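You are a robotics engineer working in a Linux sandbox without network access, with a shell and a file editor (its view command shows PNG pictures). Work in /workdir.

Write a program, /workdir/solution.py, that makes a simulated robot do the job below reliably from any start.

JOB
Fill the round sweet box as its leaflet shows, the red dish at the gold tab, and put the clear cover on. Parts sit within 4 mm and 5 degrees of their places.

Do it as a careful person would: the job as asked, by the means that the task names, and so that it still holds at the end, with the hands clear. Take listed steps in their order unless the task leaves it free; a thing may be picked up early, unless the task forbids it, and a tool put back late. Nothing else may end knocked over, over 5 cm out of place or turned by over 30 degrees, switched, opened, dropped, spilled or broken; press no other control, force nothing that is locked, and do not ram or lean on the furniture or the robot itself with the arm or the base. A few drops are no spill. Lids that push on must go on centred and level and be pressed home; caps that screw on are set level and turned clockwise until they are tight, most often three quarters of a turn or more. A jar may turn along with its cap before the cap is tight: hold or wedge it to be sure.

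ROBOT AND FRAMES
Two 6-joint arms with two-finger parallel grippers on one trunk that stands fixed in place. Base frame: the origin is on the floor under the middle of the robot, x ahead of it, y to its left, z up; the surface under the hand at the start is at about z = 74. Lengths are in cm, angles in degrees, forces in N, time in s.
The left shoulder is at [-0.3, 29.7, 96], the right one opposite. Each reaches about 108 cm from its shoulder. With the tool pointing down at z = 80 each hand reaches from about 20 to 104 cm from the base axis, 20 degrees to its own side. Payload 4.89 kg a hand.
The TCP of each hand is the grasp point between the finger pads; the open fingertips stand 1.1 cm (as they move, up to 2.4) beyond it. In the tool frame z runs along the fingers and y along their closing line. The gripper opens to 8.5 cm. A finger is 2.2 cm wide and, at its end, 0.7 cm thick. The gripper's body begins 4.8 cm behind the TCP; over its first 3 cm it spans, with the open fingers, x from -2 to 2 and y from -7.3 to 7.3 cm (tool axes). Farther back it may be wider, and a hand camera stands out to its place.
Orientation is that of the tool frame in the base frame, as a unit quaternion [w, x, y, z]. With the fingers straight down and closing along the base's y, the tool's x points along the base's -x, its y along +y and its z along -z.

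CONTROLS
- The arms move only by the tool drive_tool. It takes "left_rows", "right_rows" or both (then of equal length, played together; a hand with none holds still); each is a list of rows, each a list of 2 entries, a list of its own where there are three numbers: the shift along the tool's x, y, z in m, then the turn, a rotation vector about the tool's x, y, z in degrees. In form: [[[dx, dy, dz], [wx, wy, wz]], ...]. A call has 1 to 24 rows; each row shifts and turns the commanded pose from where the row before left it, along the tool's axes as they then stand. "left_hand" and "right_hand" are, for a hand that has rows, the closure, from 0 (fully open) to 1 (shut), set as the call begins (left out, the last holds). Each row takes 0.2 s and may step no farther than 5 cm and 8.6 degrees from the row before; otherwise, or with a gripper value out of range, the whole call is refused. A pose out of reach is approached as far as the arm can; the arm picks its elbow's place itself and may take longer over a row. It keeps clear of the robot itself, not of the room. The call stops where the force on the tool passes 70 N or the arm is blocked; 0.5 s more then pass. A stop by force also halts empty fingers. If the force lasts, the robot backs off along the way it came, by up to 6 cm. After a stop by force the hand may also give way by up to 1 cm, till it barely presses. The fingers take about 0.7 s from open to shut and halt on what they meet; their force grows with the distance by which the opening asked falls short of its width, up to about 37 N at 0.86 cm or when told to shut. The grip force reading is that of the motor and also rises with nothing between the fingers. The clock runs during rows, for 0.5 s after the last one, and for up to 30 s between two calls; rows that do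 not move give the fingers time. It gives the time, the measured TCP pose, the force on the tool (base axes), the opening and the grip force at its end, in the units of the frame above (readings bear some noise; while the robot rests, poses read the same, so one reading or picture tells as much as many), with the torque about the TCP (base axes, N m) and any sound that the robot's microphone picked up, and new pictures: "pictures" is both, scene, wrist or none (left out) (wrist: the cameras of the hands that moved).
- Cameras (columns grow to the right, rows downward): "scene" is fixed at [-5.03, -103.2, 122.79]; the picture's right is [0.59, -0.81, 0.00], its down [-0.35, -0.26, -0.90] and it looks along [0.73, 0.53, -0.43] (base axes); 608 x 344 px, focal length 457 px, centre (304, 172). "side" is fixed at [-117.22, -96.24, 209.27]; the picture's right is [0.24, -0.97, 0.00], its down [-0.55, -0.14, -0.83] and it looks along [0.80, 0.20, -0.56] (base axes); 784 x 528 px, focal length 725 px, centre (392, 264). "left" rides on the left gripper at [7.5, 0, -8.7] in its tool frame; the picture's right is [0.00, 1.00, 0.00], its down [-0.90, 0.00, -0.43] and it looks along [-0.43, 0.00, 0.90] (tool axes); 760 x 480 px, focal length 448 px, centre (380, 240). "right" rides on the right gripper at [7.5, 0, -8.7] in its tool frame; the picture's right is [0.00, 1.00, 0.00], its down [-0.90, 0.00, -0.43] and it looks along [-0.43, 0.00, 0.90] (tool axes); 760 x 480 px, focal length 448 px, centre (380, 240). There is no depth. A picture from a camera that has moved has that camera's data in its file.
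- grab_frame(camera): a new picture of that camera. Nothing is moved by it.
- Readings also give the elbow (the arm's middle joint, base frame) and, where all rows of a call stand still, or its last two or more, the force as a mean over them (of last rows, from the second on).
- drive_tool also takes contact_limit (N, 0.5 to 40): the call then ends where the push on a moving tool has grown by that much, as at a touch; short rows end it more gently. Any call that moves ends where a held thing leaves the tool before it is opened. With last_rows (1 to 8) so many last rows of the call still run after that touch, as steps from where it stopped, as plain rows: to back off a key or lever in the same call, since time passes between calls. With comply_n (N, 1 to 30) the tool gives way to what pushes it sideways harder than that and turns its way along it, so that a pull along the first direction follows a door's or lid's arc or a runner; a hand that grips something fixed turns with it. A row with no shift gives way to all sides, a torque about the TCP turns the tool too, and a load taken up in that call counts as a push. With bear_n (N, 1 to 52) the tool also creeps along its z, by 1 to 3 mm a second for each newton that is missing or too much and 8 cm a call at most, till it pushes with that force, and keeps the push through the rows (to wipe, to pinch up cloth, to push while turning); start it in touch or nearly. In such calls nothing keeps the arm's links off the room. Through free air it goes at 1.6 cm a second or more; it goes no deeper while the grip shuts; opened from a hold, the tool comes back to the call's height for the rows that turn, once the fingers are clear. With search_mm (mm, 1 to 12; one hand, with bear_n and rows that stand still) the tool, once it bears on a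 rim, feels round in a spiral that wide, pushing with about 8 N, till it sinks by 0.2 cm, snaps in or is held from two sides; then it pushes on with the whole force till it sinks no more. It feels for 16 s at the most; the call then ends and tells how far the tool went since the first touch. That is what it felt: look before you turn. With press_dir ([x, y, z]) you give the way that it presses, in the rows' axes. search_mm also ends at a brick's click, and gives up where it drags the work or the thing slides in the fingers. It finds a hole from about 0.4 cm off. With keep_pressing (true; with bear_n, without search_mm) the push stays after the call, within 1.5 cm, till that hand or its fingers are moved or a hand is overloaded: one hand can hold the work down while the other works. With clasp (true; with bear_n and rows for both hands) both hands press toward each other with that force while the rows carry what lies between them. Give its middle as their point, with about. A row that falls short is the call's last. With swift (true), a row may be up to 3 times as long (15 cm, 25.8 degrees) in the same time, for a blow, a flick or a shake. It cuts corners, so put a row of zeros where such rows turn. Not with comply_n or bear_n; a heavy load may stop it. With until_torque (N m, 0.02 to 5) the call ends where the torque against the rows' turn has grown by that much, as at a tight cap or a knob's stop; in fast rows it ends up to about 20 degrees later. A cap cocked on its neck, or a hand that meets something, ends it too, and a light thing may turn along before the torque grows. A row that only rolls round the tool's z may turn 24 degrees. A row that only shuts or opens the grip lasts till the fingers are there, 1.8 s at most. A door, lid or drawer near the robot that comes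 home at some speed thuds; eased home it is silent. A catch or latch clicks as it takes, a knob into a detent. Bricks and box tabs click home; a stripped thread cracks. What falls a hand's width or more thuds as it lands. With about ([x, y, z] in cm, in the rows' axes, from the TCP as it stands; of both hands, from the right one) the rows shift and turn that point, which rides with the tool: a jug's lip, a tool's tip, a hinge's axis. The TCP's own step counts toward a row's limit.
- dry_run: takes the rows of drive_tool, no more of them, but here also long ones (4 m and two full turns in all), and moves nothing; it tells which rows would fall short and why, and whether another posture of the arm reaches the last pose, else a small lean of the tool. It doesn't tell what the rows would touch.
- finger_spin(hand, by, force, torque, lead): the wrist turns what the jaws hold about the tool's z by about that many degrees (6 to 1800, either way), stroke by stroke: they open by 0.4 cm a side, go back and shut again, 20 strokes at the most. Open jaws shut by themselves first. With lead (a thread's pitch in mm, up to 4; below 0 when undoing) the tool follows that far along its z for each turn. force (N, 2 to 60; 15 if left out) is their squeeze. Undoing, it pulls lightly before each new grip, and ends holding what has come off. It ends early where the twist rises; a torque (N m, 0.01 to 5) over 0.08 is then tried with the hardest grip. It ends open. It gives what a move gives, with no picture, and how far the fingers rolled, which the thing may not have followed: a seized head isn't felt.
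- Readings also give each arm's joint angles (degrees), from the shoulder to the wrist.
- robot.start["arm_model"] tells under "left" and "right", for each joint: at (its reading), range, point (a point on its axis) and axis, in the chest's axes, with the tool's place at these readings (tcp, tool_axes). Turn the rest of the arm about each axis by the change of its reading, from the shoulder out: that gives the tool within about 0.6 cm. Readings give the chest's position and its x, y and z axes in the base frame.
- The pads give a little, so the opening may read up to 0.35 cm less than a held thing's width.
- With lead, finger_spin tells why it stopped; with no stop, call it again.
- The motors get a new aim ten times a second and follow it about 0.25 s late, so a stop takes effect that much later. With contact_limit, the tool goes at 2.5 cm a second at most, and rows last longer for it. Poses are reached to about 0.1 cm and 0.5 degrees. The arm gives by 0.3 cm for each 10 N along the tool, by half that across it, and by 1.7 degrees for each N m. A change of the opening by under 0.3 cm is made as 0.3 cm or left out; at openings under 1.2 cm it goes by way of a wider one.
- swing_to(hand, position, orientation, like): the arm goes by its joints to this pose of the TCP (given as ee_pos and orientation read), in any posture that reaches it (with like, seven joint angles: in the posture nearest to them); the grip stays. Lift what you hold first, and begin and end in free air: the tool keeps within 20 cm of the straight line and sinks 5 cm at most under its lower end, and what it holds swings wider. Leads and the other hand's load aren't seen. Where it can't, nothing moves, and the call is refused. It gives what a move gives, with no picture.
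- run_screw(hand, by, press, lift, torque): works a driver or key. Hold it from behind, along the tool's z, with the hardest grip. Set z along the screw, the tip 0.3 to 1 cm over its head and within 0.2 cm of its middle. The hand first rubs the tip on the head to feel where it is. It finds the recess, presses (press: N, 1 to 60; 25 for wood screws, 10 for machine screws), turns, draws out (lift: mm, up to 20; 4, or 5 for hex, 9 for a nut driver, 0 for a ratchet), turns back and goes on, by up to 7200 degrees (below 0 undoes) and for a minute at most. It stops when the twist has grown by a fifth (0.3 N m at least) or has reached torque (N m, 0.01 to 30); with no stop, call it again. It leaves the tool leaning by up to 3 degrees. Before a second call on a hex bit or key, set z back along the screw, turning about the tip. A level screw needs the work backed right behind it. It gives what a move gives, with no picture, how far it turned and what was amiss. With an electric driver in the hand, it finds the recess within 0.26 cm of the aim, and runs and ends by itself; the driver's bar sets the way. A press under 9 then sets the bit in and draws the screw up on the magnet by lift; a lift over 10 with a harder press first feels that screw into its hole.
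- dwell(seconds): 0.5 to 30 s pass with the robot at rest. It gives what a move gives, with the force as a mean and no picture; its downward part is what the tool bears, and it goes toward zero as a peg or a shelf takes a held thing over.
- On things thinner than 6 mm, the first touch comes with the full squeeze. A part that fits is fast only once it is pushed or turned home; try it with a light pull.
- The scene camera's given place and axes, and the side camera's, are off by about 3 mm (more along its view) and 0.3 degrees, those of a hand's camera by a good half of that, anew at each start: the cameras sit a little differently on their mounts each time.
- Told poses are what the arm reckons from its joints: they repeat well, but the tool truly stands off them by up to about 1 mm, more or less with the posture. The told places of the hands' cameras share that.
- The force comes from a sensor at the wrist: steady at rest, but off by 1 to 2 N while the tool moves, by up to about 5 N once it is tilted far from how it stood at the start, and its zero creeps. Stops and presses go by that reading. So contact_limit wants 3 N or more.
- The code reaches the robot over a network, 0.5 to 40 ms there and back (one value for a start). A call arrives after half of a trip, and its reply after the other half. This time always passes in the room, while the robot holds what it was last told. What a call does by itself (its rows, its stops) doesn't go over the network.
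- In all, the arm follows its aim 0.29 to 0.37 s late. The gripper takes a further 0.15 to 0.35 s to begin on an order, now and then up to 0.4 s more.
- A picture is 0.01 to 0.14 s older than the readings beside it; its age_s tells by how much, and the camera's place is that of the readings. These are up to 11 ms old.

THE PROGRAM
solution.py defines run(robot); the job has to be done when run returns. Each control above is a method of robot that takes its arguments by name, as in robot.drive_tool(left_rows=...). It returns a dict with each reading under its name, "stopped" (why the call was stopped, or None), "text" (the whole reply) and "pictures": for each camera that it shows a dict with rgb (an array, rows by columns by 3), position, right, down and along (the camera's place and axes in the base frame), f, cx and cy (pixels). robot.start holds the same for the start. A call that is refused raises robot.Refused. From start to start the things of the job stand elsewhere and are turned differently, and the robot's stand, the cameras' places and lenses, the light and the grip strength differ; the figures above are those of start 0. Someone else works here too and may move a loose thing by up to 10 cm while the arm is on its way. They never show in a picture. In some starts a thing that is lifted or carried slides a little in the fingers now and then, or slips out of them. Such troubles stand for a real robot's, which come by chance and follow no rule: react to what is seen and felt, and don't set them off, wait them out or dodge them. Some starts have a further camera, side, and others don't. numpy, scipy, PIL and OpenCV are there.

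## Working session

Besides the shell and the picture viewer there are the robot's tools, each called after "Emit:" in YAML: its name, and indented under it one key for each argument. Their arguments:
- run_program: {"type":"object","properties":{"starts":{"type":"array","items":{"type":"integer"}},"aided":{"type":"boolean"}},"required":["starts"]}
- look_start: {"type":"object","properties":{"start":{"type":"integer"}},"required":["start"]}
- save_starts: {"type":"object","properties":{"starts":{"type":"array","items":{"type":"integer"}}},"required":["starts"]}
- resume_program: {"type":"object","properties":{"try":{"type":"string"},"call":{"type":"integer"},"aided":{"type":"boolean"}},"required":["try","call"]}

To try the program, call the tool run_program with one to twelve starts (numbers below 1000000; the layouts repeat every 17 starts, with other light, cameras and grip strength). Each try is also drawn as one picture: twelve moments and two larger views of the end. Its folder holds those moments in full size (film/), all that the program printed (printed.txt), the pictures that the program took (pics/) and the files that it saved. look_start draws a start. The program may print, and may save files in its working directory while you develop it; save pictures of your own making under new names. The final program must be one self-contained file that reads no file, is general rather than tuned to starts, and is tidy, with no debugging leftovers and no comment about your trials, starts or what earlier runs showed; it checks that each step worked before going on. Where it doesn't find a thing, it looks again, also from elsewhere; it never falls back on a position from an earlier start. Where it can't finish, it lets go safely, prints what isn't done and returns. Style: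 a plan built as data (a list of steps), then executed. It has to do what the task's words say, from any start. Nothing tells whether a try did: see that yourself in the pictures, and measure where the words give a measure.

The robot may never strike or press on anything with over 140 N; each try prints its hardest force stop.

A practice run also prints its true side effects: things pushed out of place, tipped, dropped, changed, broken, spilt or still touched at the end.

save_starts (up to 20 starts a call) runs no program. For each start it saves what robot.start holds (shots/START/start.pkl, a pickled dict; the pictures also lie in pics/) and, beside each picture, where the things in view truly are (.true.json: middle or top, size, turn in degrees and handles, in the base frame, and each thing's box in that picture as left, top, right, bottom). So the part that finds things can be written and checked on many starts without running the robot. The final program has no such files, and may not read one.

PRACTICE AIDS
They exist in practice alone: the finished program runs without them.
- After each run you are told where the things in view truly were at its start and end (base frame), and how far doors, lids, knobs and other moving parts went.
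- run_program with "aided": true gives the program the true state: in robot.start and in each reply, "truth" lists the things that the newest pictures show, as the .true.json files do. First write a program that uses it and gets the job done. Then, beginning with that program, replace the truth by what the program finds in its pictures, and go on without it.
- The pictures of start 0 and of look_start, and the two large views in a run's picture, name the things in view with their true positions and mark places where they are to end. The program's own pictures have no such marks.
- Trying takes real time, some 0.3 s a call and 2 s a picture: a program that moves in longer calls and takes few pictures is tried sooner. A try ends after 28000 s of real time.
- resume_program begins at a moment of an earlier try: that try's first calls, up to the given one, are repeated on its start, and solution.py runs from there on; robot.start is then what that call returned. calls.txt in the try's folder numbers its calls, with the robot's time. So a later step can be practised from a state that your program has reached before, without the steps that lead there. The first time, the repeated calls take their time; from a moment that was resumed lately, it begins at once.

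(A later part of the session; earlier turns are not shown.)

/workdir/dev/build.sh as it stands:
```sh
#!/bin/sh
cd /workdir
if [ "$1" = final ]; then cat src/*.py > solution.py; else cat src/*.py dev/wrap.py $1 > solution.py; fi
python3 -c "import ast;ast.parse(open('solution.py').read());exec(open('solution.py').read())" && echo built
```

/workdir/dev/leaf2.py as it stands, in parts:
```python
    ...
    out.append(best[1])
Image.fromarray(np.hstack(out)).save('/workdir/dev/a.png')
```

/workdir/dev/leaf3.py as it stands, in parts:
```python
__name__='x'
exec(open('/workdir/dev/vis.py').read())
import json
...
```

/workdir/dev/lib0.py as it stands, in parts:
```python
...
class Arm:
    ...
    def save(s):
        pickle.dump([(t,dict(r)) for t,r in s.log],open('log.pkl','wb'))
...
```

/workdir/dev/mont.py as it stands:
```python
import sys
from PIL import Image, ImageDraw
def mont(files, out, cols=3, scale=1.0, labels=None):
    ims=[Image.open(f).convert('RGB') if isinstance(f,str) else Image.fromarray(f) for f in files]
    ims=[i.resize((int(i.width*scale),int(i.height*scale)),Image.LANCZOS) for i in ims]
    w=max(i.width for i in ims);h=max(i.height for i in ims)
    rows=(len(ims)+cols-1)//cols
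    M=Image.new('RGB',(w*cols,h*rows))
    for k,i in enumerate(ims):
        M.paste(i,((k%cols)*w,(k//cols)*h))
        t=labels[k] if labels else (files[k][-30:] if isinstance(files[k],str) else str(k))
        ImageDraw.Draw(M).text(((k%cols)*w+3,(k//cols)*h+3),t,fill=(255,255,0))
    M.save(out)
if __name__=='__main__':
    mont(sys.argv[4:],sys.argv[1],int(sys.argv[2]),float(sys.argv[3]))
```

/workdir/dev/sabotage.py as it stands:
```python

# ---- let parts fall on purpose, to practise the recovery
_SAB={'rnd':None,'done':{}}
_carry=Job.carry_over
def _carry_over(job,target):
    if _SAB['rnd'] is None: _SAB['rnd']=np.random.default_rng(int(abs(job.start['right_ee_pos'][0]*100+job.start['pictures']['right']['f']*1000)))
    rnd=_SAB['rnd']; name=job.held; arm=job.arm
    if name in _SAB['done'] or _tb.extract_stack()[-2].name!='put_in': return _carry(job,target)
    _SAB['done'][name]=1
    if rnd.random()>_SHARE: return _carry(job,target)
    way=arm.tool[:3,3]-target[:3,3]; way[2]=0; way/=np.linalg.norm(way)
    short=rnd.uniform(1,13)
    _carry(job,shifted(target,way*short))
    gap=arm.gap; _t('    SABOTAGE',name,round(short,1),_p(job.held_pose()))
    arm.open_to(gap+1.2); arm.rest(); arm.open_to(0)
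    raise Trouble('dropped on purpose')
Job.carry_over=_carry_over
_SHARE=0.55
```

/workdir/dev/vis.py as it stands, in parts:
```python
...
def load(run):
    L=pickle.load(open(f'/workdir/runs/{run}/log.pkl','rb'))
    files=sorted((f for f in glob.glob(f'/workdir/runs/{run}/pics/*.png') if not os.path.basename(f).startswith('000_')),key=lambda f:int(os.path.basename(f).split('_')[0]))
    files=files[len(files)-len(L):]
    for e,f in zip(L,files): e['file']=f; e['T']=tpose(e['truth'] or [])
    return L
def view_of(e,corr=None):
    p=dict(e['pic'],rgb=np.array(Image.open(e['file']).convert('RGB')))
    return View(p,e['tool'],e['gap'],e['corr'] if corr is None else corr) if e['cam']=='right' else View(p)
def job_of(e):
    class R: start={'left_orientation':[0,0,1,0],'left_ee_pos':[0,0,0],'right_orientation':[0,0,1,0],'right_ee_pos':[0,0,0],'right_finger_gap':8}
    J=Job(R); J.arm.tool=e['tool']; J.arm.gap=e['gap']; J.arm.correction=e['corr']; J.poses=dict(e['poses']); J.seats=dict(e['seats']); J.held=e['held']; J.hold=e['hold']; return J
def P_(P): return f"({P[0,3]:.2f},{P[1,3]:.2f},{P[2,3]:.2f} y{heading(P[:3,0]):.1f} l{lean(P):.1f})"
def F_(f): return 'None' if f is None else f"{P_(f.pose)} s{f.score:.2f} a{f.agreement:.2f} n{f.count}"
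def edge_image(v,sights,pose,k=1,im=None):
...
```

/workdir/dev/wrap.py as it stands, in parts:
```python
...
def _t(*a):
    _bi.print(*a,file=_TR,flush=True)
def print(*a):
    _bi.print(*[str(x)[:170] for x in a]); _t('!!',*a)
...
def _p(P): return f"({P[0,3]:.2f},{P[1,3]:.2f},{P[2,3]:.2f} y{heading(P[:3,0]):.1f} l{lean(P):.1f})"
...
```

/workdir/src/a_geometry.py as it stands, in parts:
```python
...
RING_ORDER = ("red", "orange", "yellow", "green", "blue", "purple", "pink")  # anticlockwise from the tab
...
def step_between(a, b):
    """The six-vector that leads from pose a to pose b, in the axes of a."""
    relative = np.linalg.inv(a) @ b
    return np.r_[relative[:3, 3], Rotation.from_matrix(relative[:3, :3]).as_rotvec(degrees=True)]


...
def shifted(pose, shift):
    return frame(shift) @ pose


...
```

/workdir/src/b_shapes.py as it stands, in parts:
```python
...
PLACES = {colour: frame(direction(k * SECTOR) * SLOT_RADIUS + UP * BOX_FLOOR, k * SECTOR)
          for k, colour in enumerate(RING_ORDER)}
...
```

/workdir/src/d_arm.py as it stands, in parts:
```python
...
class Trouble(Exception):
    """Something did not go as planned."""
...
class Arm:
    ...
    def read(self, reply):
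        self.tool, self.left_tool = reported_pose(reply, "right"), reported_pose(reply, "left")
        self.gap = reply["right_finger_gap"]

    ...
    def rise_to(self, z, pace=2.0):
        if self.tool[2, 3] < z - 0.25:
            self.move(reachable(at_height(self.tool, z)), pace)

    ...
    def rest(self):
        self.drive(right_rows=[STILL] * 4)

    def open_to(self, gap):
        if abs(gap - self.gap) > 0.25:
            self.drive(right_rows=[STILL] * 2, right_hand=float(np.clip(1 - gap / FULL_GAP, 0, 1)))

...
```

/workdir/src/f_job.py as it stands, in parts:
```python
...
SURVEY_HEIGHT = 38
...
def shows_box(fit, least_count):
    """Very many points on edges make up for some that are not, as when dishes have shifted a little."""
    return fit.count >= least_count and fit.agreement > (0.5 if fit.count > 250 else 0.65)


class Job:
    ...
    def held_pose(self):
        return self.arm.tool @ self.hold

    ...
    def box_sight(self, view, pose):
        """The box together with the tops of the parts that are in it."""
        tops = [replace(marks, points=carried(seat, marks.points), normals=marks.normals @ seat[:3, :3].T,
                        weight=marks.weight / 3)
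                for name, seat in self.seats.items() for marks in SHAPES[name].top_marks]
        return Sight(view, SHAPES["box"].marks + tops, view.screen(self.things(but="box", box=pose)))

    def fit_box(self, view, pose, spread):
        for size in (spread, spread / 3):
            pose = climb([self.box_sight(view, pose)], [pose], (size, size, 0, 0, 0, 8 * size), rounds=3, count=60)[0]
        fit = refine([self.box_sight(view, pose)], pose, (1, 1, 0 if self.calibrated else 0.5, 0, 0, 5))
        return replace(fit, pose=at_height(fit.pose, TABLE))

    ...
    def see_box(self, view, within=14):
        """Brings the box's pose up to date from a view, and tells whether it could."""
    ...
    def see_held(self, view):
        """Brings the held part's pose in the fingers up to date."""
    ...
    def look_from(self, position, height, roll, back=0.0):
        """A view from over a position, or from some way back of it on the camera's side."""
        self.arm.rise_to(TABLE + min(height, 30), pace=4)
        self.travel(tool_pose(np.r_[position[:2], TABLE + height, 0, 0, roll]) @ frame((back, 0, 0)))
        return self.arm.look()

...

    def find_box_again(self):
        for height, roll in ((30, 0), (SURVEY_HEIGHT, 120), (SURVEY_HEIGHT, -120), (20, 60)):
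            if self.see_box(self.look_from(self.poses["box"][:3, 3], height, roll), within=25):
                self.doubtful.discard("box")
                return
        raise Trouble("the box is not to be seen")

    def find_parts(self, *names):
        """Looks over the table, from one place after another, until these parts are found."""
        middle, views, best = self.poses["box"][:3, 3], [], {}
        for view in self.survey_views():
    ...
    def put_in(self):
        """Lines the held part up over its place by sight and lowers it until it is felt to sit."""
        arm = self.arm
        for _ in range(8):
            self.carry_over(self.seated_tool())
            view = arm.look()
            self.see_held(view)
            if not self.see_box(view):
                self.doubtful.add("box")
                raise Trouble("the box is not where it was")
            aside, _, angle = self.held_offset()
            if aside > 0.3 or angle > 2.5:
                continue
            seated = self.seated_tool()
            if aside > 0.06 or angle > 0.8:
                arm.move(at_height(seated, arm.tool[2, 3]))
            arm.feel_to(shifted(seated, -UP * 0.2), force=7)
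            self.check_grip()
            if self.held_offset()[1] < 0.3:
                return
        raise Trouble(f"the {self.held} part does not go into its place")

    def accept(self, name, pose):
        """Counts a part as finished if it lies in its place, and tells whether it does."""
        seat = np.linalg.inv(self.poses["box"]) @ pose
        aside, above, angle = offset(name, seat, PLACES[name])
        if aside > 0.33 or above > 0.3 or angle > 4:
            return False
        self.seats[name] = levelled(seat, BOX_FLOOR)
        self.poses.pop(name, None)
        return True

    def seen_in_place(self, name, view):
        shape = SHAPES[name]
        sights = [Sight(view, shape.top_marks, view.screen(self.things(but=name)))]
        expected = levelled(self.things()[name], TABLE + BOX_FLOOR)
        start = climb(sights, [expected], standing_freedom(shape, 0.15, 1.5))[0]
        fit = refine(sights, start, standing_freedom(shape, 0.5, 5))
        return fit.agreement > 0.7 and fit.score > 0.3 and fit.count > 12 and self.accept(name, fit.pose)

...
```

```bash
cd /workdir; cat > dev/sab3.py <<'E'

def _carry_over3(job,target):
    name=job.held; arm=job.arm
    if name in ('blue','cover','yellow') and name+'0' not in _SAB['done'] and _tb.extract_stack()[-2].name=='put_in':
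        _SAB['done'][name+'0']=1
        arm.rise_to(arm.tool[2,3]+5,pace=1.2); _t('    SABOTAGE',name,_p(job.held_pose()))
        arm.open_to(arm.gap+1.2); arm.rest(); arm.open_to(0)
        raise Trouble('dropped on purpose')
    if _tb.extract_stack()[-2].name!='put_in': return _carry(job,target)
    return put_in(job,target)
def put_in(job,target): return _carry_over(job,target)
Job.carry_over=_carry_over3
_SHARE=0.4
E
sh dev/build.sh "dev/sabotage.py dev/sab3.py"
```

```text
built
```

Emit:
run_program:
  starts: [25,31,28,23,20,19]
  aided: true

```text
start 25: the program ran to its end; ended at 1154 s after 520 calls; force stops 0; side effects: none; picture: runs/017_start25/film.png
truly, at the start (base frame, cm): round enamel box middle [63.6, -53.9, 75.1], turned -133.0 degrees; red sweet dish middle [33.0, -60.6, 75.9], turned 165.0 degrees; orange sweet dish middle [83.8, -27.5, 75.9], turned -107.0 degrees; yellow sweet dish middle [79.2, -45.1, 75.9], turned 43.0 degrees; green sweet dish middle [58.9, -30.8, 75.9], turned 119.0 degrees; blue sweet dish middle [20.7, -70.3, 75.9], turned 3.0 degrees; purple sweet dish middle [86.8, -39.7, 75.9], turned -45.0 degrees; pink sweet dish middle [73.4, -32.2, 75.9], turned -158.0 degrees; white centre pot middle [76.5, -18.1, 76.6], turned 103.0 degrees; clear cover middle [46.4, -76.0, 78.3], turned 125.0 degrees; spray bottle middle [17.7, -105.4, 93.5], turned -30.0 degrees; sponge middle [2.2, -101.1, 81.6]
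truly, at the end (base frame, cm): round enamel box middle [63.6, -53.9, 75.1], turned -133.0 degrees; red sweet dish middle [59.5, -50.2, 76.6], turned -133.0 degrees; orange sweet dish middle [57.8, -55.5, 76.6], turned -82.0 degrees; yellow sweet dish middle [60.8, -60.2, 76.6], turned -31.0 degrees; green sweet dish middle [66.5, -60.6, 76.6], turned 21.0 degrees; blue sweet dish middle [70.5, -56.4, 76.6], turned 72.0 degrees; purple sweet dish middle [69.5, -51.0, 76.6], turned 124.0 degrees; pink sweet dish middle [64.7, -48.2, 76.6], turned 175.0 degrees; white centre pot middle [64.2, -54.5, 77.3], turned 103.0 degrees; clear cover middle [64.2, -54.6, 79.0], turned 125.0 degrees; sweet box leaflet middle [89.0, -72.7, 87.3], turned -132.0 degrees
put the yellow dish in: dropped on purpose
put the yellow dish in: the yellow part is no longer between the fingers
put the orange dish in: dropped on purpose
put the red dish in: dropped on purpose
put the pink dish in: dropped on purpose
put the blue dish in: dropped on purpose
put the blue dish in: dropped on purpose
put the green dish in: dropped on purpose
put the green dish in: the box is not where it was
put the green dish in: the box is not where it was
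put the green dish in: the box is not where it was
put the green dish in: the box is not where it was
put the green dish in: the box is not where it was
put the cover on: dropped on purpose
The box is filled and covered.

start 31: the program ran to its end; ended at 761 s after 343 calls; force stops 0; side effects: none; picture: runs/017_start31/film.png
truly, at the start (base frame, cm): round enamel box middle [66.0, -57.2, 75.1], turned -134.0 degrees; red sweet dish middle [43.1, -58.8, 75.9], turned 48.0 degrees; orange sweet dish middle [86.2, -22.8, 75.9], turned -71.0 degrees; yellow sweet dish middle [87.8, -48.1, 75.9], turned -174.0 degrees; green sweet dish middle [68.4, -27.5, 75.9], turned 177.0 degrees; blue sweet dish middle [24.6, -73.5, 75.9], turned 176.0 degrees; purple sweet dish middle [96.6, -27.9, 75.9], turned -94.0 degrees; pink sweet dish middle [59.2, -38.6, 75.9], turned -166.0 degrees; white centre pot middle [81.9, -11.2, 76.6], turned 115.0 degrees; clear cover middle [45.9, -80.0, 78.3], turned -139.0 degrees
truly, at the end (base frame, cm): round enamel box middle [66.0, -57.1, 75.1], turned -134.0 degrees; red sweet dish middle [61.9, -53.2, 76.6], turned -133.0 degrees; orange sweet dish middle [60.2, -58.5, 76.6], turned -83.0 degrees; yellow sweet dish middle [63.2, -63.2, 76.6], turned -31.0 degrees; green sweet dish middle [68.8, -63.7, 76.6], turned 20.0 degrees; blue sweet dish middle [72.7, -59.8, 76.6], turned 71.0 degrees; purple sweet dish middle [72.0, -54.3, 76.6], turned 122.0 degrees; pink sweet dish middle [67.3, -51.5, 76.6], turned 174.0 degrees; white centre pot middle [66.6, -57.8, 77.3], turned 116.0 degrees; clear cover middle [66.6, -57.7, 79.0], turned -140.0 degrees; sweet box leaflet middle [87.6, -75.1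, 87.3], turned -139.0 degrees
put the yellow dish in: dropped on purpose
put the red dish in: dropped on purpose
put the pink dish in: dropped on purpose
put the blue dish in: dropped on purpose
put the blue dish in: dropped on purpose
put the cover on: dropped on purpose
The box is filled and covered.

start 28: the program ran to its end; ended at 792 s after 353 calls; force stops 0; side effects: none; picture: runs/017_start28/film.png
truly, at the start (base frame, cm): round enamel box middle [63.6, -52.7, 75.1], turned -132.0 degrees; red sweet dish middle [41.2, -66.0, 75.9], turned -6.0 degrees; orange sweet dish middle [76.0, -19.9, 75.9], turned -112.0 degrees; yellow sweet dish middle [87.0, -50.4, 75.9], turned 118.0 degrees; green sweet dish middle [69.7, -31.4, 75.9], turned 131.0 degrees; blue sweet dish middle [27.6, -74.3, 75.9], turned -117.0 degrees; purple sweet dish middle [89.1, -37.6, 75.9], turned 56.0 degrees; pink sweet dish middle [80.2, -34.7, 75.9], turned -130.0 degrees; white centre pot middle [49.9, -37.5, 76.6], turned -65.0 degrees; clear cover middle [50.9, -83.3, 78.3], turned -43.0 degrees; spray bottle trigger middle [14.5, -103.5, 102.5], turned to -0.0 degrees (shut 0.0, open 20.0); spray bottle middle [17.7, -105.4, 93.5], turned -30.0 degrees
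truly, at the end (base frame, cm): round enamel box middle [63.6, -52.7, 75.1], turned -132.0 degrees; red sweet dish middle [59.4, -49.0, 76.6], turned -132.0 degrees; orange sweet dish middle [57.9, -54.4, 76.6], turned -81.0 degrees; yellow sweet dish middle [60.9, -59.0, 76.6], turned -29.0 degrees; green sweet dish middle [66.6, -59.2, 76.6], turned 23.0 degrees; blue sweet dish middle [70.4, -55.0, 76.6], turned 74.0 degrees; purple sweet dish middle [69.4, -49.7, 76.6], turned 126.0 degrees; pink sweet dish middle [64.5, -46.9, 76.6], turned 177.0 degrees; white centre pot middle [64.2, -53.3, 77.3], turned -70.0 degrees; clear cover middle [64.1, -53.3, 79.0], turned -42.0 degrees; sweet box leaflet middle [91.5, -70.8, 87.3], turned -134.0 degrees
truly, parts that move: spray bottle trigger turns from 0 (shut) to 20 (open) degrees: -0 at the start, -0 to -0 on the way, -0 at the end
put the yellow dish in: dropped on purpose
put the blue dish in: the blue part is no longer between the fingers
put the blue dish in: dropped on purpose
put the blue dish in: dropped on purpose
put the green dish in: dropped on purpose
put the pot in the middle: dropped on purpose
put the cover on: dropped on purpose
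The box is filled and covered.

start 23: the program ran to its end; ended at 858 s after 385 calls; force stops 0; side effects: none; picture: runs/017_start23/film.png
truly, at the start (base frame, cm): round enamel box middle [62.3, -53.1, 75.1], turned -135.0 degrees; red sweet dish middle [33.0, -59.0, 75.9], turned 96.0 degrees; orange sweet dish middle [81.4, -30.0, 75.9], turned 149.0 degrees; yellow sweet dish middle [83.3, -44.4, 75.9], turned -31.0 degrees; green sweet dish middle [63.4, -28.5, 75.9], turned 2.0 degrees; blue sweet dish middle [26.2, -69.7, 75.9], turned 67.0 degrees; purple sweet dish middle [94.7, -42.3, 75.9], turned -51.0 degrees; pink sweet dish middle [71.2, -38.2, 75.9], turned -50.0 degrees; white centre pot middle [77.9, -15.1, 76.6], turned 13.0 degrees; clear cover middle [46.8, -77.6, 78.3], turned -30.0 degrees; price scale plug middle [4.5, -83.3, 89.0], turned -45.0 degrees; spray bottle trigger middle [14.5, -103.5, 102.5], turned to -0.0 degrees (shut 0.0, open 20.0); spray bottle middle [17.7, -105.4, 93.5], turned -30.0 degrees; price scale cord middle [-5.1, -78.8, 81.2]; sponge middle [2.2, -101.1, 81.6]
truly, at the end (base frame, cm): round enamel box middle [62.3, -53.1, 75.1], turned -135.0 degrees; red sweet dish middle [58.5, -49.2, 76.6], turned -135.0 degrees; orange sweet dish middle [56.5, -54.6, 76.6], turned -84.0 degrees; yellow sweet dish middle [59.5, -59.1, 76.6], turned -32.0 degrees; green sweet dish middle [65.0, -59.8, 76.6], turned 20.0 degrees; blue sweet dish middle [69.1, -55.8, 76.6], turned 70.0 degrees; purple sweet dish middle [68.5, -50.2, 76.6], turned 122.0 degrees; pink sweet dish middle [63.6, -47.4, 76.6], turned 174.0 degrees; white centre pot middle [63.0, -53.6, 77.3], turned 13.0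 degrees; clear cover middle [62.8, -53.7, 79.0], turned -40.0 degrees; sweet box leaflet middle [88.8, -72.7, 87.3], turned -130.0 degrees
truly, parts that move: spray bottle trigger turns from 0 (shut) to 20 (open) degrees: -0 at the start, -0 to -0 on the way, -0 at the end
put the yellow dish in: dropped on purpose
put the yellow dish in: dropped on purpose
put the red dish in: dropped on purpose
put the pink dish in: dropped on purpose
put the purple dish in: stopped in row 14 (right hand): the held thing left the tool; the commanded pose is now the measured one
put the blue dish in: dropped on purpose
put the cover on: dropped on purpose
put the cover on: dropped on purpose
put the cover on: stopped in row 7 (right hand): the held thing left the tool; the commanded pose is now the measured one
The box is filled and covered.

start 20: the program ran to its end; ended at 759 s after 348 calls; force stops 0; side effects: none; picture: runs/017_start20/film.png
truly, at the start (base frame, cm): round enamel box middle [60.9, -64.2, 75.1], turned -140.0 degrees; red sweet dish middle [37.1, -61.7, 75.9], turned 102.0 degrees; orange sweet dish middle [89.4, -28.9, 75.9], turned -71.0 degrees; yellow sweet dish middle [87.5, -51.9, 75.9], turned -104.0 degrees; green sweet dish middle [66.0, -34.0, 75.9], turned -14.0 degrees; blue sweet dish middle [27.2, -72.6, 75.9], turned 174.0 degrees; purple sweet dish middle [80.3, -38.5, 75.9], turned 116.0 degrees; pink sweet dish middle [71.4, -45.4, 75.9], turned -90.0 degrees; white centre pot middle [75.7, -24.9, 76.6], turned 35.0 degrees; clear cover middle [40.2, -83.6, 78.3], turned -137.0 degrees
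truly, at the end (base frame, cm): round enamel box middle [60.9, -64.2, 75.1], turned -140.0 degrees; red sweet dish middle [57.4, -59.8, 76.6], turned -140.0 degrees; orange sweet dish middle [55.1, -65.0, 76.6], turned -89.0 degrees; yellow sweet dish middle [57.5, -70.0, 76.6], turned -37.0 degrees; green sweet dish middle [63.1, -71.2, 76.6], turned 14.0 degrees; blue sweet dish middle [67.2, -67.6, 76.6], turned 66.0 degrees; purple sweet dish middle [67.2, -62.1, 76.6], turned 117.0 degrees; pink sweet dish middle [62.8, -58.7, 76.6], turned 169.0 degrees; white centre pot middle [61.4, -64.9, 77.3], turned 37.0 degrees; clear cover middle [61.3, -65.0, 79.0], turned -137.0 degrees; sweet box leaflet middle [84.2, -81.0, 87.3], turned -130.0 degrees
put the yellow dish in: dropped on purpose
put the yellow dish in: stopped in row 18 (right hand): the held thing left the tool; the commanded pose is now the measured one
put the orange dish in: the fingers touched something on their way to the orange part
put the orange dish in: dropped on purpose
put the blue dish in: dropped on purpose
put the blue dish in: dropped on purpose
put the pot in the middle: dropped on purpose
put the cover on: dropped on purpose
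The box is filled and covered.

start 19: the program ran to its end; ended at 908 s after 412 calls; force stops 0; side effects: none; picture: runs/017_start19/film.png
truly, at the start (base frame, cm): round enamel box middle [64.3, -54.8, 75.1], turned 44.0 degrees; red sweet dish middle [32.1, -60.9, 75.9], turned 122.0 degrees; orange sweet dish middle [82.4, -23.7, 75.9], turned -157.0 degrees; yellow sweet dish middle [85.3, -39.8, 75.9], turned 175.0 degrees; green sweet dish middle [64.9, -28.8, 75.9], turned -103.0 degrees; blue sweet dish middle [23.2, -66.0, 75.9], turned 32.0 degrees; purple sweet dish middle [99.1, -31.6, 75.9], turned -19.0 degrees; pink sweet dish middle [71.9, -39.7, 75.9], turned -40.0 degrees; white centre pot middle [71.2, -17.9, 76.6], turned -56.0 degrees; clear cover middle [46.0, -73.7, 78.3], turned 144.0 degrees; spray bottle middle [17.7, -105.4, 93.5], turned -30.0 degrees
truly, at the end (base frame, cm): round enamel box middle [64.3, -54.8, 75.1], turned 44.0 degrees; red sweet dish middle [68.1, -58.7, 76.6], turned 45.0 degrees; orange sweet dish middle [70.1, -53.5, 76.6], turned 95.0 degrees; yellow sweet dish middle [67.1, -48.7, 76.6], turned 147.0 degrees; green sweet dish middle [61.6, -48.0, 76.6], turned -163.0 degrees; blue sweet dish middle [57.8, -52.1, 76.6], turned -110.0 degrees; purple sweet dish middle [58.1, -57.6, 76.6], turned -58.0 degrees; pink sweet dish middle [62.9, -60.7, 76.6], turned -8.0 degrees; white centre pot middle [63.8, -54.2, 77.3], turned -52.0 degrees; clear cover middle [63.7, -54.1, 79.0], turned 143.0 degrees; sweet box leaflet middle [85.0, -71.5, 87.3], turned -142.0 degrees
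put the yellow dish in: dropped on purpose
put the yellow dish in: dropped on purpose
put the red dish in: dropped on purpose
put the purple dish in: the purple part is no longer between the fingers
put the purple dish in: dropped on purpose
put the blue dish in: dropped on purpose
put the pot in the middle: dropped on purpose
put the cover on: dropped on purpose
put the cover on: dropped on purpose
The box is filled and covered.
```

```bash
cd /workdir; sed -n '/== put the green/,/== check/p' runs/017_start25/trace.txt | grep -E 'SABOT|anyhow|held |  box|!!|picture' | grep -v picture | cut -c1-140 | awk '/  box/{c++; if(c>2) next} !/  box/{c=0} {print}' | head -40; cat > /tmp/v.py <<'E'
__name__='x'
exec(open('/workdir/dev/vis.py').read())
L=load('017_start25'); es=[e for e in L if e['held']=='green']; ims=[]
for e in (es[0],es[-1]):
    J=job_of(e); v=view_of(e); J.see_held(v)
    f=J.fit_box(v,J.poses['box'],.2); print(F_(f), e['pic']['age_s'])
    ims.append(edge_image(v,[J.box_sight(v,f.pose)],f.pose))
Image.fromarray(np.hstack(ims)).save('/workdir/dev/a.png')
E
python3 /tmp/v.py
```

```text
    SABOTAGE green 1.2 (66.21,-59.33,81.73 y-69.0 l0.2)
!! put the green dish in: dropped on purpose
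    box (64.26,-54.49,74.00 y136.7 l0.0) s0.62 a0.72 n491  T[-0.0, 0.03, 0.0] -0.3
    anyhow green (63.93,-60.00,77.57 y-91.7 l75.1) s0.47 a0.64 n185 centre [ 65.8 -59.9  78.1] true ([65.8, -60.0, 77.8], 76)
    box (64.21,-54.44,74.00 y136.7 l0.0) s0.45 a0.92 n344  T[-0.05, 0.08, 0.0] -0.3
    anyhow green (76.68,-35.41,74.03 y-61.1 l0.4) s0.75 a0.85 n344 centre [ 76.7 -35.4  76. ] true ([76.6, -35.5, 75.9], 0)
      refine see_held (66.45,-60.34,79.91 y-69.1 l0.2) s0.70 a0.94 n93
      refine see_held (66.46,-60.34,79.91 y-69.1 l0.4) s0.70 a0.94 n93
    held green (66.45,-60.34,79.91 y-69.1 l0.2)  T[0.05, 0.06, 0.01] -0.1 in tool [0.04, 0.03, 4.16] pitch 0.5
    box (64.25,-54.50,74.00 y136.7 l0.0) s0.41 a0.65 n221  T[-0.01, 0.02, 0.0] -0.3
    box (52.37,-49.21,74.00 y161.6 l0.0) s0.26 a0.29 n20  T[-11.89, 5.3, 0.0] 24.6
!! put the green dish in: the box is not where it was
    box (64.24,-54.44,74.00 y136.6 l0.0) s0.57 a0.78 n558  T[-0.02, 0.08, 0.0] -0.4
      refine see_held (66.52,-60.40,79.98 y-68.7 l0.1) s0.71 a0.95 n95
      refine see_held (66.53,-60.40,79.97 y-68.7 l0.2) s0.72 a0.96 n96
    held green (66.52,-60.40,79.98 y-68.7 l0.1)  T[0.12, 0.1, -0.02] 0.3 in tool [0.01, 0.05, 4.18] pitch 0.5
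    box (64.27,-54.48,74.00 y136.8 l0.0) s0.40 a0.65 n217  T[0.01, 0.04, 0.0] -0.2
    box (52.40,-49.05,74.00 y160.5 l0.0) s0.26 a0.29 n20  T[-11.86, 5.46, 0.0] 23.5
!! put the green dish in: the box is not where it was
    box (64.25,-54.46,74.00 y136.6 l0.0) s0.57 a0.78 n549  T[-0.01, 0.06, 0.0] -0.4
      refine see_held (66.49,-60.40,79.90 y-69.2 l0.5) s0.70 a0.97 n96
      refine see_held (66.50,-60.40,79.90 y-69.2 l0.6) s0.71 a0.98 n96
    held green (66.49,-60.40,79.90 y-69.2 l0.5)  T[0.09, 0.1, 0.0] -0.2 in tool [-0.01, 0.03, 4.06] pitch 0.7
    box (64.25,-54.49,74.00 y136.8 l0.0) s0.40 a0.64 n215  T[-0.01, 0.02, 0.0] -0.2
    box (52.49,-49.48,74.00 y162.8 l0.0) s0.25 a0.26 n19  T[-11.77, 5.04, 0.0] 25.8
!! put the green dish in: the box is not where it was
    box (64.24,-54.47,74.00 y136.6 l0.0) s0.57 a0.79 n544  T[-0.02, 0.04, 0.0] -0.4
      refine see_held (66.50,-60.48,79.90 y-69.2 l0.6) s0.71 a0.94 n92
      refine see_held (66.50,-60.48,79.90 y-69.2 l0.6) s0.71 a0.95 n93
    held green (66.50,-60.48,79.90 y-69.2 l0.6)  T[0.1, 0.02, -0.0] -0.2 in tool [0.05, 0.0, 4.12] pitch 0.5
    box (64.26,-54.52,74.00 y136.7 l0.0) s0.40 a0.65 n215  T[-0.0, -0.01, 0.0] -0.3
    box (53.11,-49.37,74.00 y162.3 l0.0) s0.26 a0.33 n26  T[-11.14, 5.14, 0.0] 25.3
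!! put the green dish in: the box is not where it was
    box (64.24,-54.45,74.00 y136.6 l0.0) s0.59 a0.81 n551  T[-0.02, 0.06, 0.0] -0.4
      refine see_held (66.68,-60.44,79.96 y-69.0 l0.4) s0.73 a0.97 n95
      refine see_held (66.69,-60.43,79.95 y-69.0 l0.5) s0.73 a0.95 n94
    held green (66.68,-60.44,79.96 y-69.0 l0.4)  T[0.08, 0.06, -0.04] -0.0 in tool [-0.02, 0.03, 4.13] pitch 0.6
    box (64.23,-54.51,74.00 y136.5 l0.0) s0.40 a0.59 n193  T[-0.03, 0.0, 0.0] -0.5
    box (53.05,-49.39,74.00 y161.5 l0.0) s0.26 a0.36 n29  T[-11.21, 5.12, 0.0] 24.5
!! put the green dish in: the box is not where it was
(64.20,-54.62,74.00 y136.5 l0.0) s0.40 a0.65 n216 0.018
(64.20,-54.63,74.00 y136.4 l0.0) s0.40 a0.65 n218 0.03
```

View /workdir/dev/a.png

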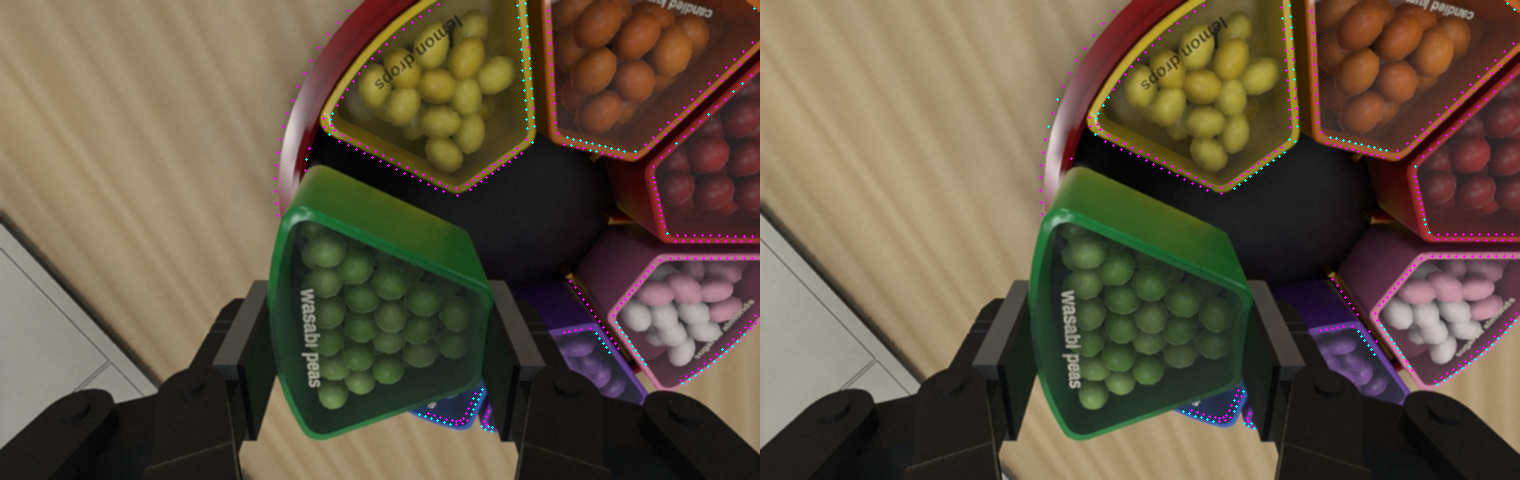

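```bash
cd /workdir; cat > dev/ed.py <<'E'
def edit(p,*pairs):
    s=open(p).read()
    for a,b in pairs:
        assert s.count(a)==1,(p,a,s.count(a))
        s=s.replace(a,b)
    open(p,'w').write(s)
E
python3 - <<'E'
exec(open('dev/ed.py').read())
edit('src/f_job.py',
('(0.5 if fit.count > 250 else 0.65)','(0.5 if fit.count > 160 else 0.65)'),
('''    def find_box_again(self):
        for height, roll in ((30, 0), (SURVEY_HEIGHT, 120), (SURVEY_HEIGHT, -120), (20, 60)):
            if self.see_box(self.look_from(self.poses["box"][:3, 3], height, roll), within=25):
                self.doubtful.discard("box")
                return
''','''    def find_box_again(self):
        """Looks afresh at the box and at what is in it, which a falling part may have shifted."""
        for height, roll in ((24, 0), (SURVEY_HEIGHT, 120), (SURVEY_HEIGHT, -120), (20, 60)):
            view = self.look_from(self.poses["box"][:3, 3], height, roll, back=3)
            if self.see_box(view, within=25):
                for name in list(self.seats):
                    self.seen_in_place(name, view)
                self.doubtful.discard("box")
                return
'''),
('''        raise Trouble(f"the {self.held} part does not go into its place")''','''        self.doubtful.add("box")
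        raise Trouble(f"the {self.held} part does not go into its place")'''))
E
sh dev/build.sh; cat > /tmp/v.py <<'E'
__name__='x'
exec(open('/workdir/dev/vis.py').read())
L=load('017_start25'); es=[e for e in L if e['held']=='green']; fb=[e for e in L if 'find_box_again' in e['where']]
J=job_of(fb[0]); J.calibrated=True; v=view_of(fb[0]); print(J.see_box(v)); old=dict(J.seats)
for n in list(J.seats):
    r=J.seen_in_place(n,v); T=fb[0]['T']
    print(n,r,step_between(old[n],J.seats[n]).round(2)[[0,1,5]], step_between(np.linalg.inv(T['box'])@T[n],J.seats[n]).round(2)[[0,1,5]])
for e in es[:5]:
    K=job_of(e); K.calibrated=True; w=view_of(e); K.see_held(w); a=K.fit_box(w,K.poses['box'],.2); K.seats=dict(J.seats); b=K.fit_box(w,K.poses['box'],.2); print(F_(a),'->',F_(b), P_(e['T']['box']))
E
python3 /tmp/v.py
```

```text
built
True
yellow True [ 0.21 -0.07  0.1 ] [-0.04  0.04  0.62]
orange True [ 0.05  0.03 -0.76] [-0.07 -0.03 -0.14]
red True [-0.01 -0.01  0.43] [ 0.01 -0.02 -0.01]
pink True [ 0.   -0.02  0.02] [ 0.08 -0.04  0.67]
purple True [ 0.02 -0.01  0.03] [0.12 0.04 0.29]
blue False [ 0. -0. -0.] [-0.08 -0.07  0.84]
(64.25,-54.50,74.00 y136.7 l0.0) s0.41 a0.65 n221 -> (64.24,-54.48,74.00 y136.7 l0.0) s0.45 a0.88 n303 (64.26,-54.51,74.00 y137.0 l0.0)
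(64.27,-54.48,74.00 y136.8 l0.0) s0.40 a0.65 n217 -> (64.26,-54.46,74.00 y136.8 l0.0) s0.45 a0.86 n290 (64.26,-54.51,74.00 y137.0 l0.0)
(64.25,-54.49,74.00 y136.8 l0.0) s0.40 a0.64 n215 -> (64.24,-54.47,74.00 y136.8 l0.0) s0.45 a0.89 n297 (64.26,-54.51,74.00 y137.0 l0.0)
(64.26,-54.52,74.00 y136.7 l0.0) s0.40 a0.65 n215 -> (64.25,-54.51,74.00 y136.8 l0.0) s0.45 a0.88 n295 (64.26,-54.51,74.00 y137.0 l0.0)
(64.23,-54.51,74.00 y136.5 l0.0) s0.40 a0.59 n193 -> (64.25,-54.48,74.00 y136.8 l0.0) s0.44 a0.87 n283 (64.26,-54.51,74.00 y137.0 l0.0)
```

```bash
cd /workdir; python3 - <<'E'
import glob,re,numpy as np
for pat in ('01[45]','01[67]'):
    A=[];B=[]
    for f in sorted(glob.glob(f'runs/{pat}*/trace.txt')):
        t=open(f).read()
        if '== check the ring' not in t: continue
        seg=t.split('== check the ring')[1].split('== put the pot')[0]
        for m in re.finditer(r'offset (\w+) \[(.*)\]',seg): A.append((*map(float,m[2].split(',')),))
        for m in re.finditer(r'seen_in_place.*\n\s+offset (pot|cover) \[(.*)\]',t): B.append((*map(float,m[2].split(',')),))
    A=np.array(A); B=np.array(B); r=np.hypot(A[:,0],A[:,1])
    print(pat,len(A),'mean',A.mean(0).round(2)[[0,1,5]],'sd',A.std(0).round(2)[[0,1,5]],'top',np.sort(r)[-6:].round(2),'ang',np.abs(A[:,5]).max(),'| round',np.sort(np.hypot(B[:,0],B[:,1]))[-4:].round(2))
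E
# true offsets from the aided logs
cat > /tmp/v.py <<'E'
__name__='x'
exec(open('/workdir/dev/vis.py').read())
A=[]
for r in sorted(glob.glob('/workdir/runs/01[0-267]_*')):
    try: L=load(os.path.basename(r))
    except Exception: continue
    es=[e for e in L if 'review' in e['where']]
    if not es: continue
    T=es[0]['T']
    if 'box' not in T: continue
    for n in RING_ORDER:
        if n in T: A.append(step_between(T['box']@PLACES[n],T[n])[[0,1,5]])
A=np.array(A); print(len(A),A.mean(0).round(3),A.std(0).round(2),np.sort(np.hypot(A[:,0],A[:,1]))[-5:].round(2))
E
python3 /tmp/v.py
```

```text
01[45] 119 mean [0.01 0.   0.11] sd [0.04 0.05 0.27] top [0.12 0.13 0.15 0.17 0.22 0.24] ang 0.75 | round [0.08 0.08 0.09 0.1 ]
01[67] 70 mean [ 0.03 -0.    0.05] sd [0.06 0.06 0.36] top [0.19 0.19 0.19 0.21 0.22 0.24] ang 1.28 | round [0.1  0.11 0.11 0.12]
112 [-0.018 -0.005  0.089] [0.08 0.07 0.48] [0.21 0.22 0.26 0.27 0.28]
```

```bash
cd /workdir; grep -n '6\.42\|6\.4\b\|6\.27' dev/*.py | cut -c1-200; echo; cat dev/fitdish.py | cut -c1-220 | head -50; cat start0/pics/000_right.json | head -c 600; ls start0 start0/pics; python3 -c "
import json,glob
d=json.load(open(glob.glob('/workdir/shots/0/pics/*side.true.json')[0])); 
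for t in (d if isinstance(d,list) else d['things'])[:4]: print(t)"
```

```text
dev/check.py:9:    e=[np.linalg.norm(D[k,:2]-c-6.42*d(v[3]-90+k*360/7)) for k in range(7)]
dev/colors.py:5:P0,N0=outline(9.04,3.5,.145,.67); P0=P0-[6.27,0]
dev/exp2.py:19:    u=np.array([np.cos(np.radians(t)),np.sin(np.radians(t))]); s=bc+6.4*u

import sys; sys.path.insert(0,'dev')
from geo import *
from mont import mont
L=load('003_start0')
corr=np.array([0.052,0.177,-0.04,0.117,0.125,0.055])
views=[v for t,v in L if t=='red']
H=np.pi/7
def outline(R,a,d,rc):
    # x outward from the wedge's apex (box centre)
    Rc,ac,dc=R-rc,a+rc,d+rc
    e=np.array([np.cos(H),np.sin(H)]); m=np.array([-np.sin(H),np.cos(H)])
    t1=(ac+dc*m[0])/e[0]; A=t1*e-dc*m
    B=np.sqrt(Rc**2-dc**2)*e-dc*m; b=np.arctan2(B[1],B[0])
    P=[];N=[]
    for t in np.linspace(0.05,.95,8): P.append([ac,A[1]*t]);N.append(np.pi)
    for t in np.linspace(np.pi,np.pi/2+H,5)[1:-1]: P.append(A);N.append(t)
    for t in np.linspace(0.02,.98,20): P.append(A+(B-A)*t);N.append(np.pi/2+H)
    for t in np.linspace(np.pi/2+H,b,7)[1:-1]: P.append(B);N.append(t)
    for t in np.linspace(b,0.01,16): P.append([Rc*np.cos(t),Rc*np.sin(t)]);N.append(t)
    P=np.array(P);N=np.array(N);N=np.stack([np.cos(N),np.sin(N)],1)
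    P=np.vstack([P,P[::-1]*[1,-1]]);N=np.vstack([N,N[::-1]*[1,-1]])
    return P+rc*N,N
names='x y yaw R a d rc w ztop inset zbot'.split()
x=np.array([41.7,-49.3,-174,9.2,3.6,.3,.4,.25,77.8,0.0,74.0])
def model(x):
    P,N=outline(*x[3:7]); P=P-[(x[3]+x[4])/2,0]; c,s=np.cos(np.radians(x[2])),np.sin(np.radians(x[2])); Rm=np.array([[c,s],[-s,c]])
    P=P@Rm+x[:2];N=N@Rm; z=np.ones((len(P),1)); N3=np.hstack([N,0*z])
    return {'out':(np.hstack([P,z*x[8]]),N3),'in':(np.hstack([P-N*x[7],z*x[8]]),N3),'bot':(np.hstack([P-N*x[9],z*x[10]]),N3)}
for Ls in (3,3,2.5,2,2):
    obs=[];M=model(x);ims=[]
    for v in views:
        im=cv2.resize(v.rgb,None,fx=3,fy=3,interpolation=cv2.INTER_CUBIC)
        f=cv2.GaussianBlur(v.rgb.astype(np.float32),(0,0),.7)
        for k,(P,N) in M.items():
            T=np.cross([0,0,1],N)
            uv=v.proj(P,corr); t=v.proj(P+T*.05,corr)-uv; t/=np.linalg.norm(t,axis=1)[:,None]; n=np.stack([t[:,1],-t[:,0]],1)
            face=((v.pos-P)*N).sum(1)
            ok={'out':face<-.3,'in':face<99,'bot':face>2}[k]
            s=np.arange(-Ls-1,Ls+1.01,.1); q=(uv[:,None]+s[None,:,None]*n[:,None]).astype(np.float32)
            pr=cv2.remap(f,q[...,0],q[...,1],cv2.INTER_CUBIC)
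            g=np.linalg.norm(np.gradient(cv2.GaussianBlur(pr,(0,0),sigmaX=4,sigmaY=.01),axis=1),axis=2)
            g[:,np.abs(s)>Ls]=-1e9; j=g.argmax(1); ok&=np.abs(s[j])<Ls-.1
            tg=uv+s[j][:,None]*n
            obs.append((v,k,ok,tg[ok],n[ok]))
            for p in uv[ok]: cv2.circle(im,(int(p[0]*3+1.5),int(p[1]*3+1.5)),1,(0,255,255),-1)
        c=(v.proj(np.array([x[0],x[1],77]),corr)*3).astype(int); ims.append(im[max(0,c[1]-380):c[1]+380,c[0]-400:c[0]+400])
    def res(x):
        M=model(x)
        return np.concatenate([((v.proj(M[k][0][ok],corr)-tg)*n).sum(1) for v,k,ok,tg,n in obs]+[[(x[10]-74)*100]])
    r=least_squares(res,x,loss='cauchy',f_scale=.7); x=r.x
{"position": [33.78, -50.63, 116.83], "right": [0.0018, 1.0, 0.0008], "down": [0.9029, -0.0019, 0.4299], "along": [0.4299, -0.0, -0.9029], "f": 448.5, "cx": 380.0, "cy": 240.0, "age_s": 0.043}start0:
pics

start0/pics:
000_left.json
000_left.png
000_right.json
000_right.png
000_scene.json
000_scene.png
000_side.json
000_side.png
{'name': 'round enamel box', 'centre': [62.7, -56.5, 75.1], 'size': [21.2, 23.0, 2.3], 'yaw': 46.0, 'tilt': 0, 'foot_top_z': [74.0, 76.3], 'box': [371, 270, 438, 313]}
{'name': 'red sweet dish', 'centre': [41.8, -49.3, 75.9], 'size': [7.3, 5.6, 3.8], 'yaw': -84.0, 'tilt': 0, 'foot_top_z': [74.0, 77.8], 'box': [353, 314, 378, 336]}
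{'name': 'orange sweet dish', 'centre': [78.7, -19.2, 75.9], 'size': [7.3, 5.6, 3.8], 'yaw': 33.0, 'tilt': 0, 'foot_top_z': [74.0, 77.8], 'box': [302, 235, 320, 254]}
{'name': 'yellow sweet dish', 'centre': [88.1, -48.2, 75.9], 'size': [7.3, 5.6, 3.8], 'yaw': 91.0, 'tilt': 0, 'foot_top_z': [74.0, 77.8], 'box': [391, 233, 411, 251]}
```

```bash
cd /workdir; sed -i 's/if aside > 0.33 or above > 0.3 or angle > 4:/if aside > 0.3 or above > 0.3 or angle > 4:/' src/f_job.py; sh dev/build.sh
```

```text
built
```

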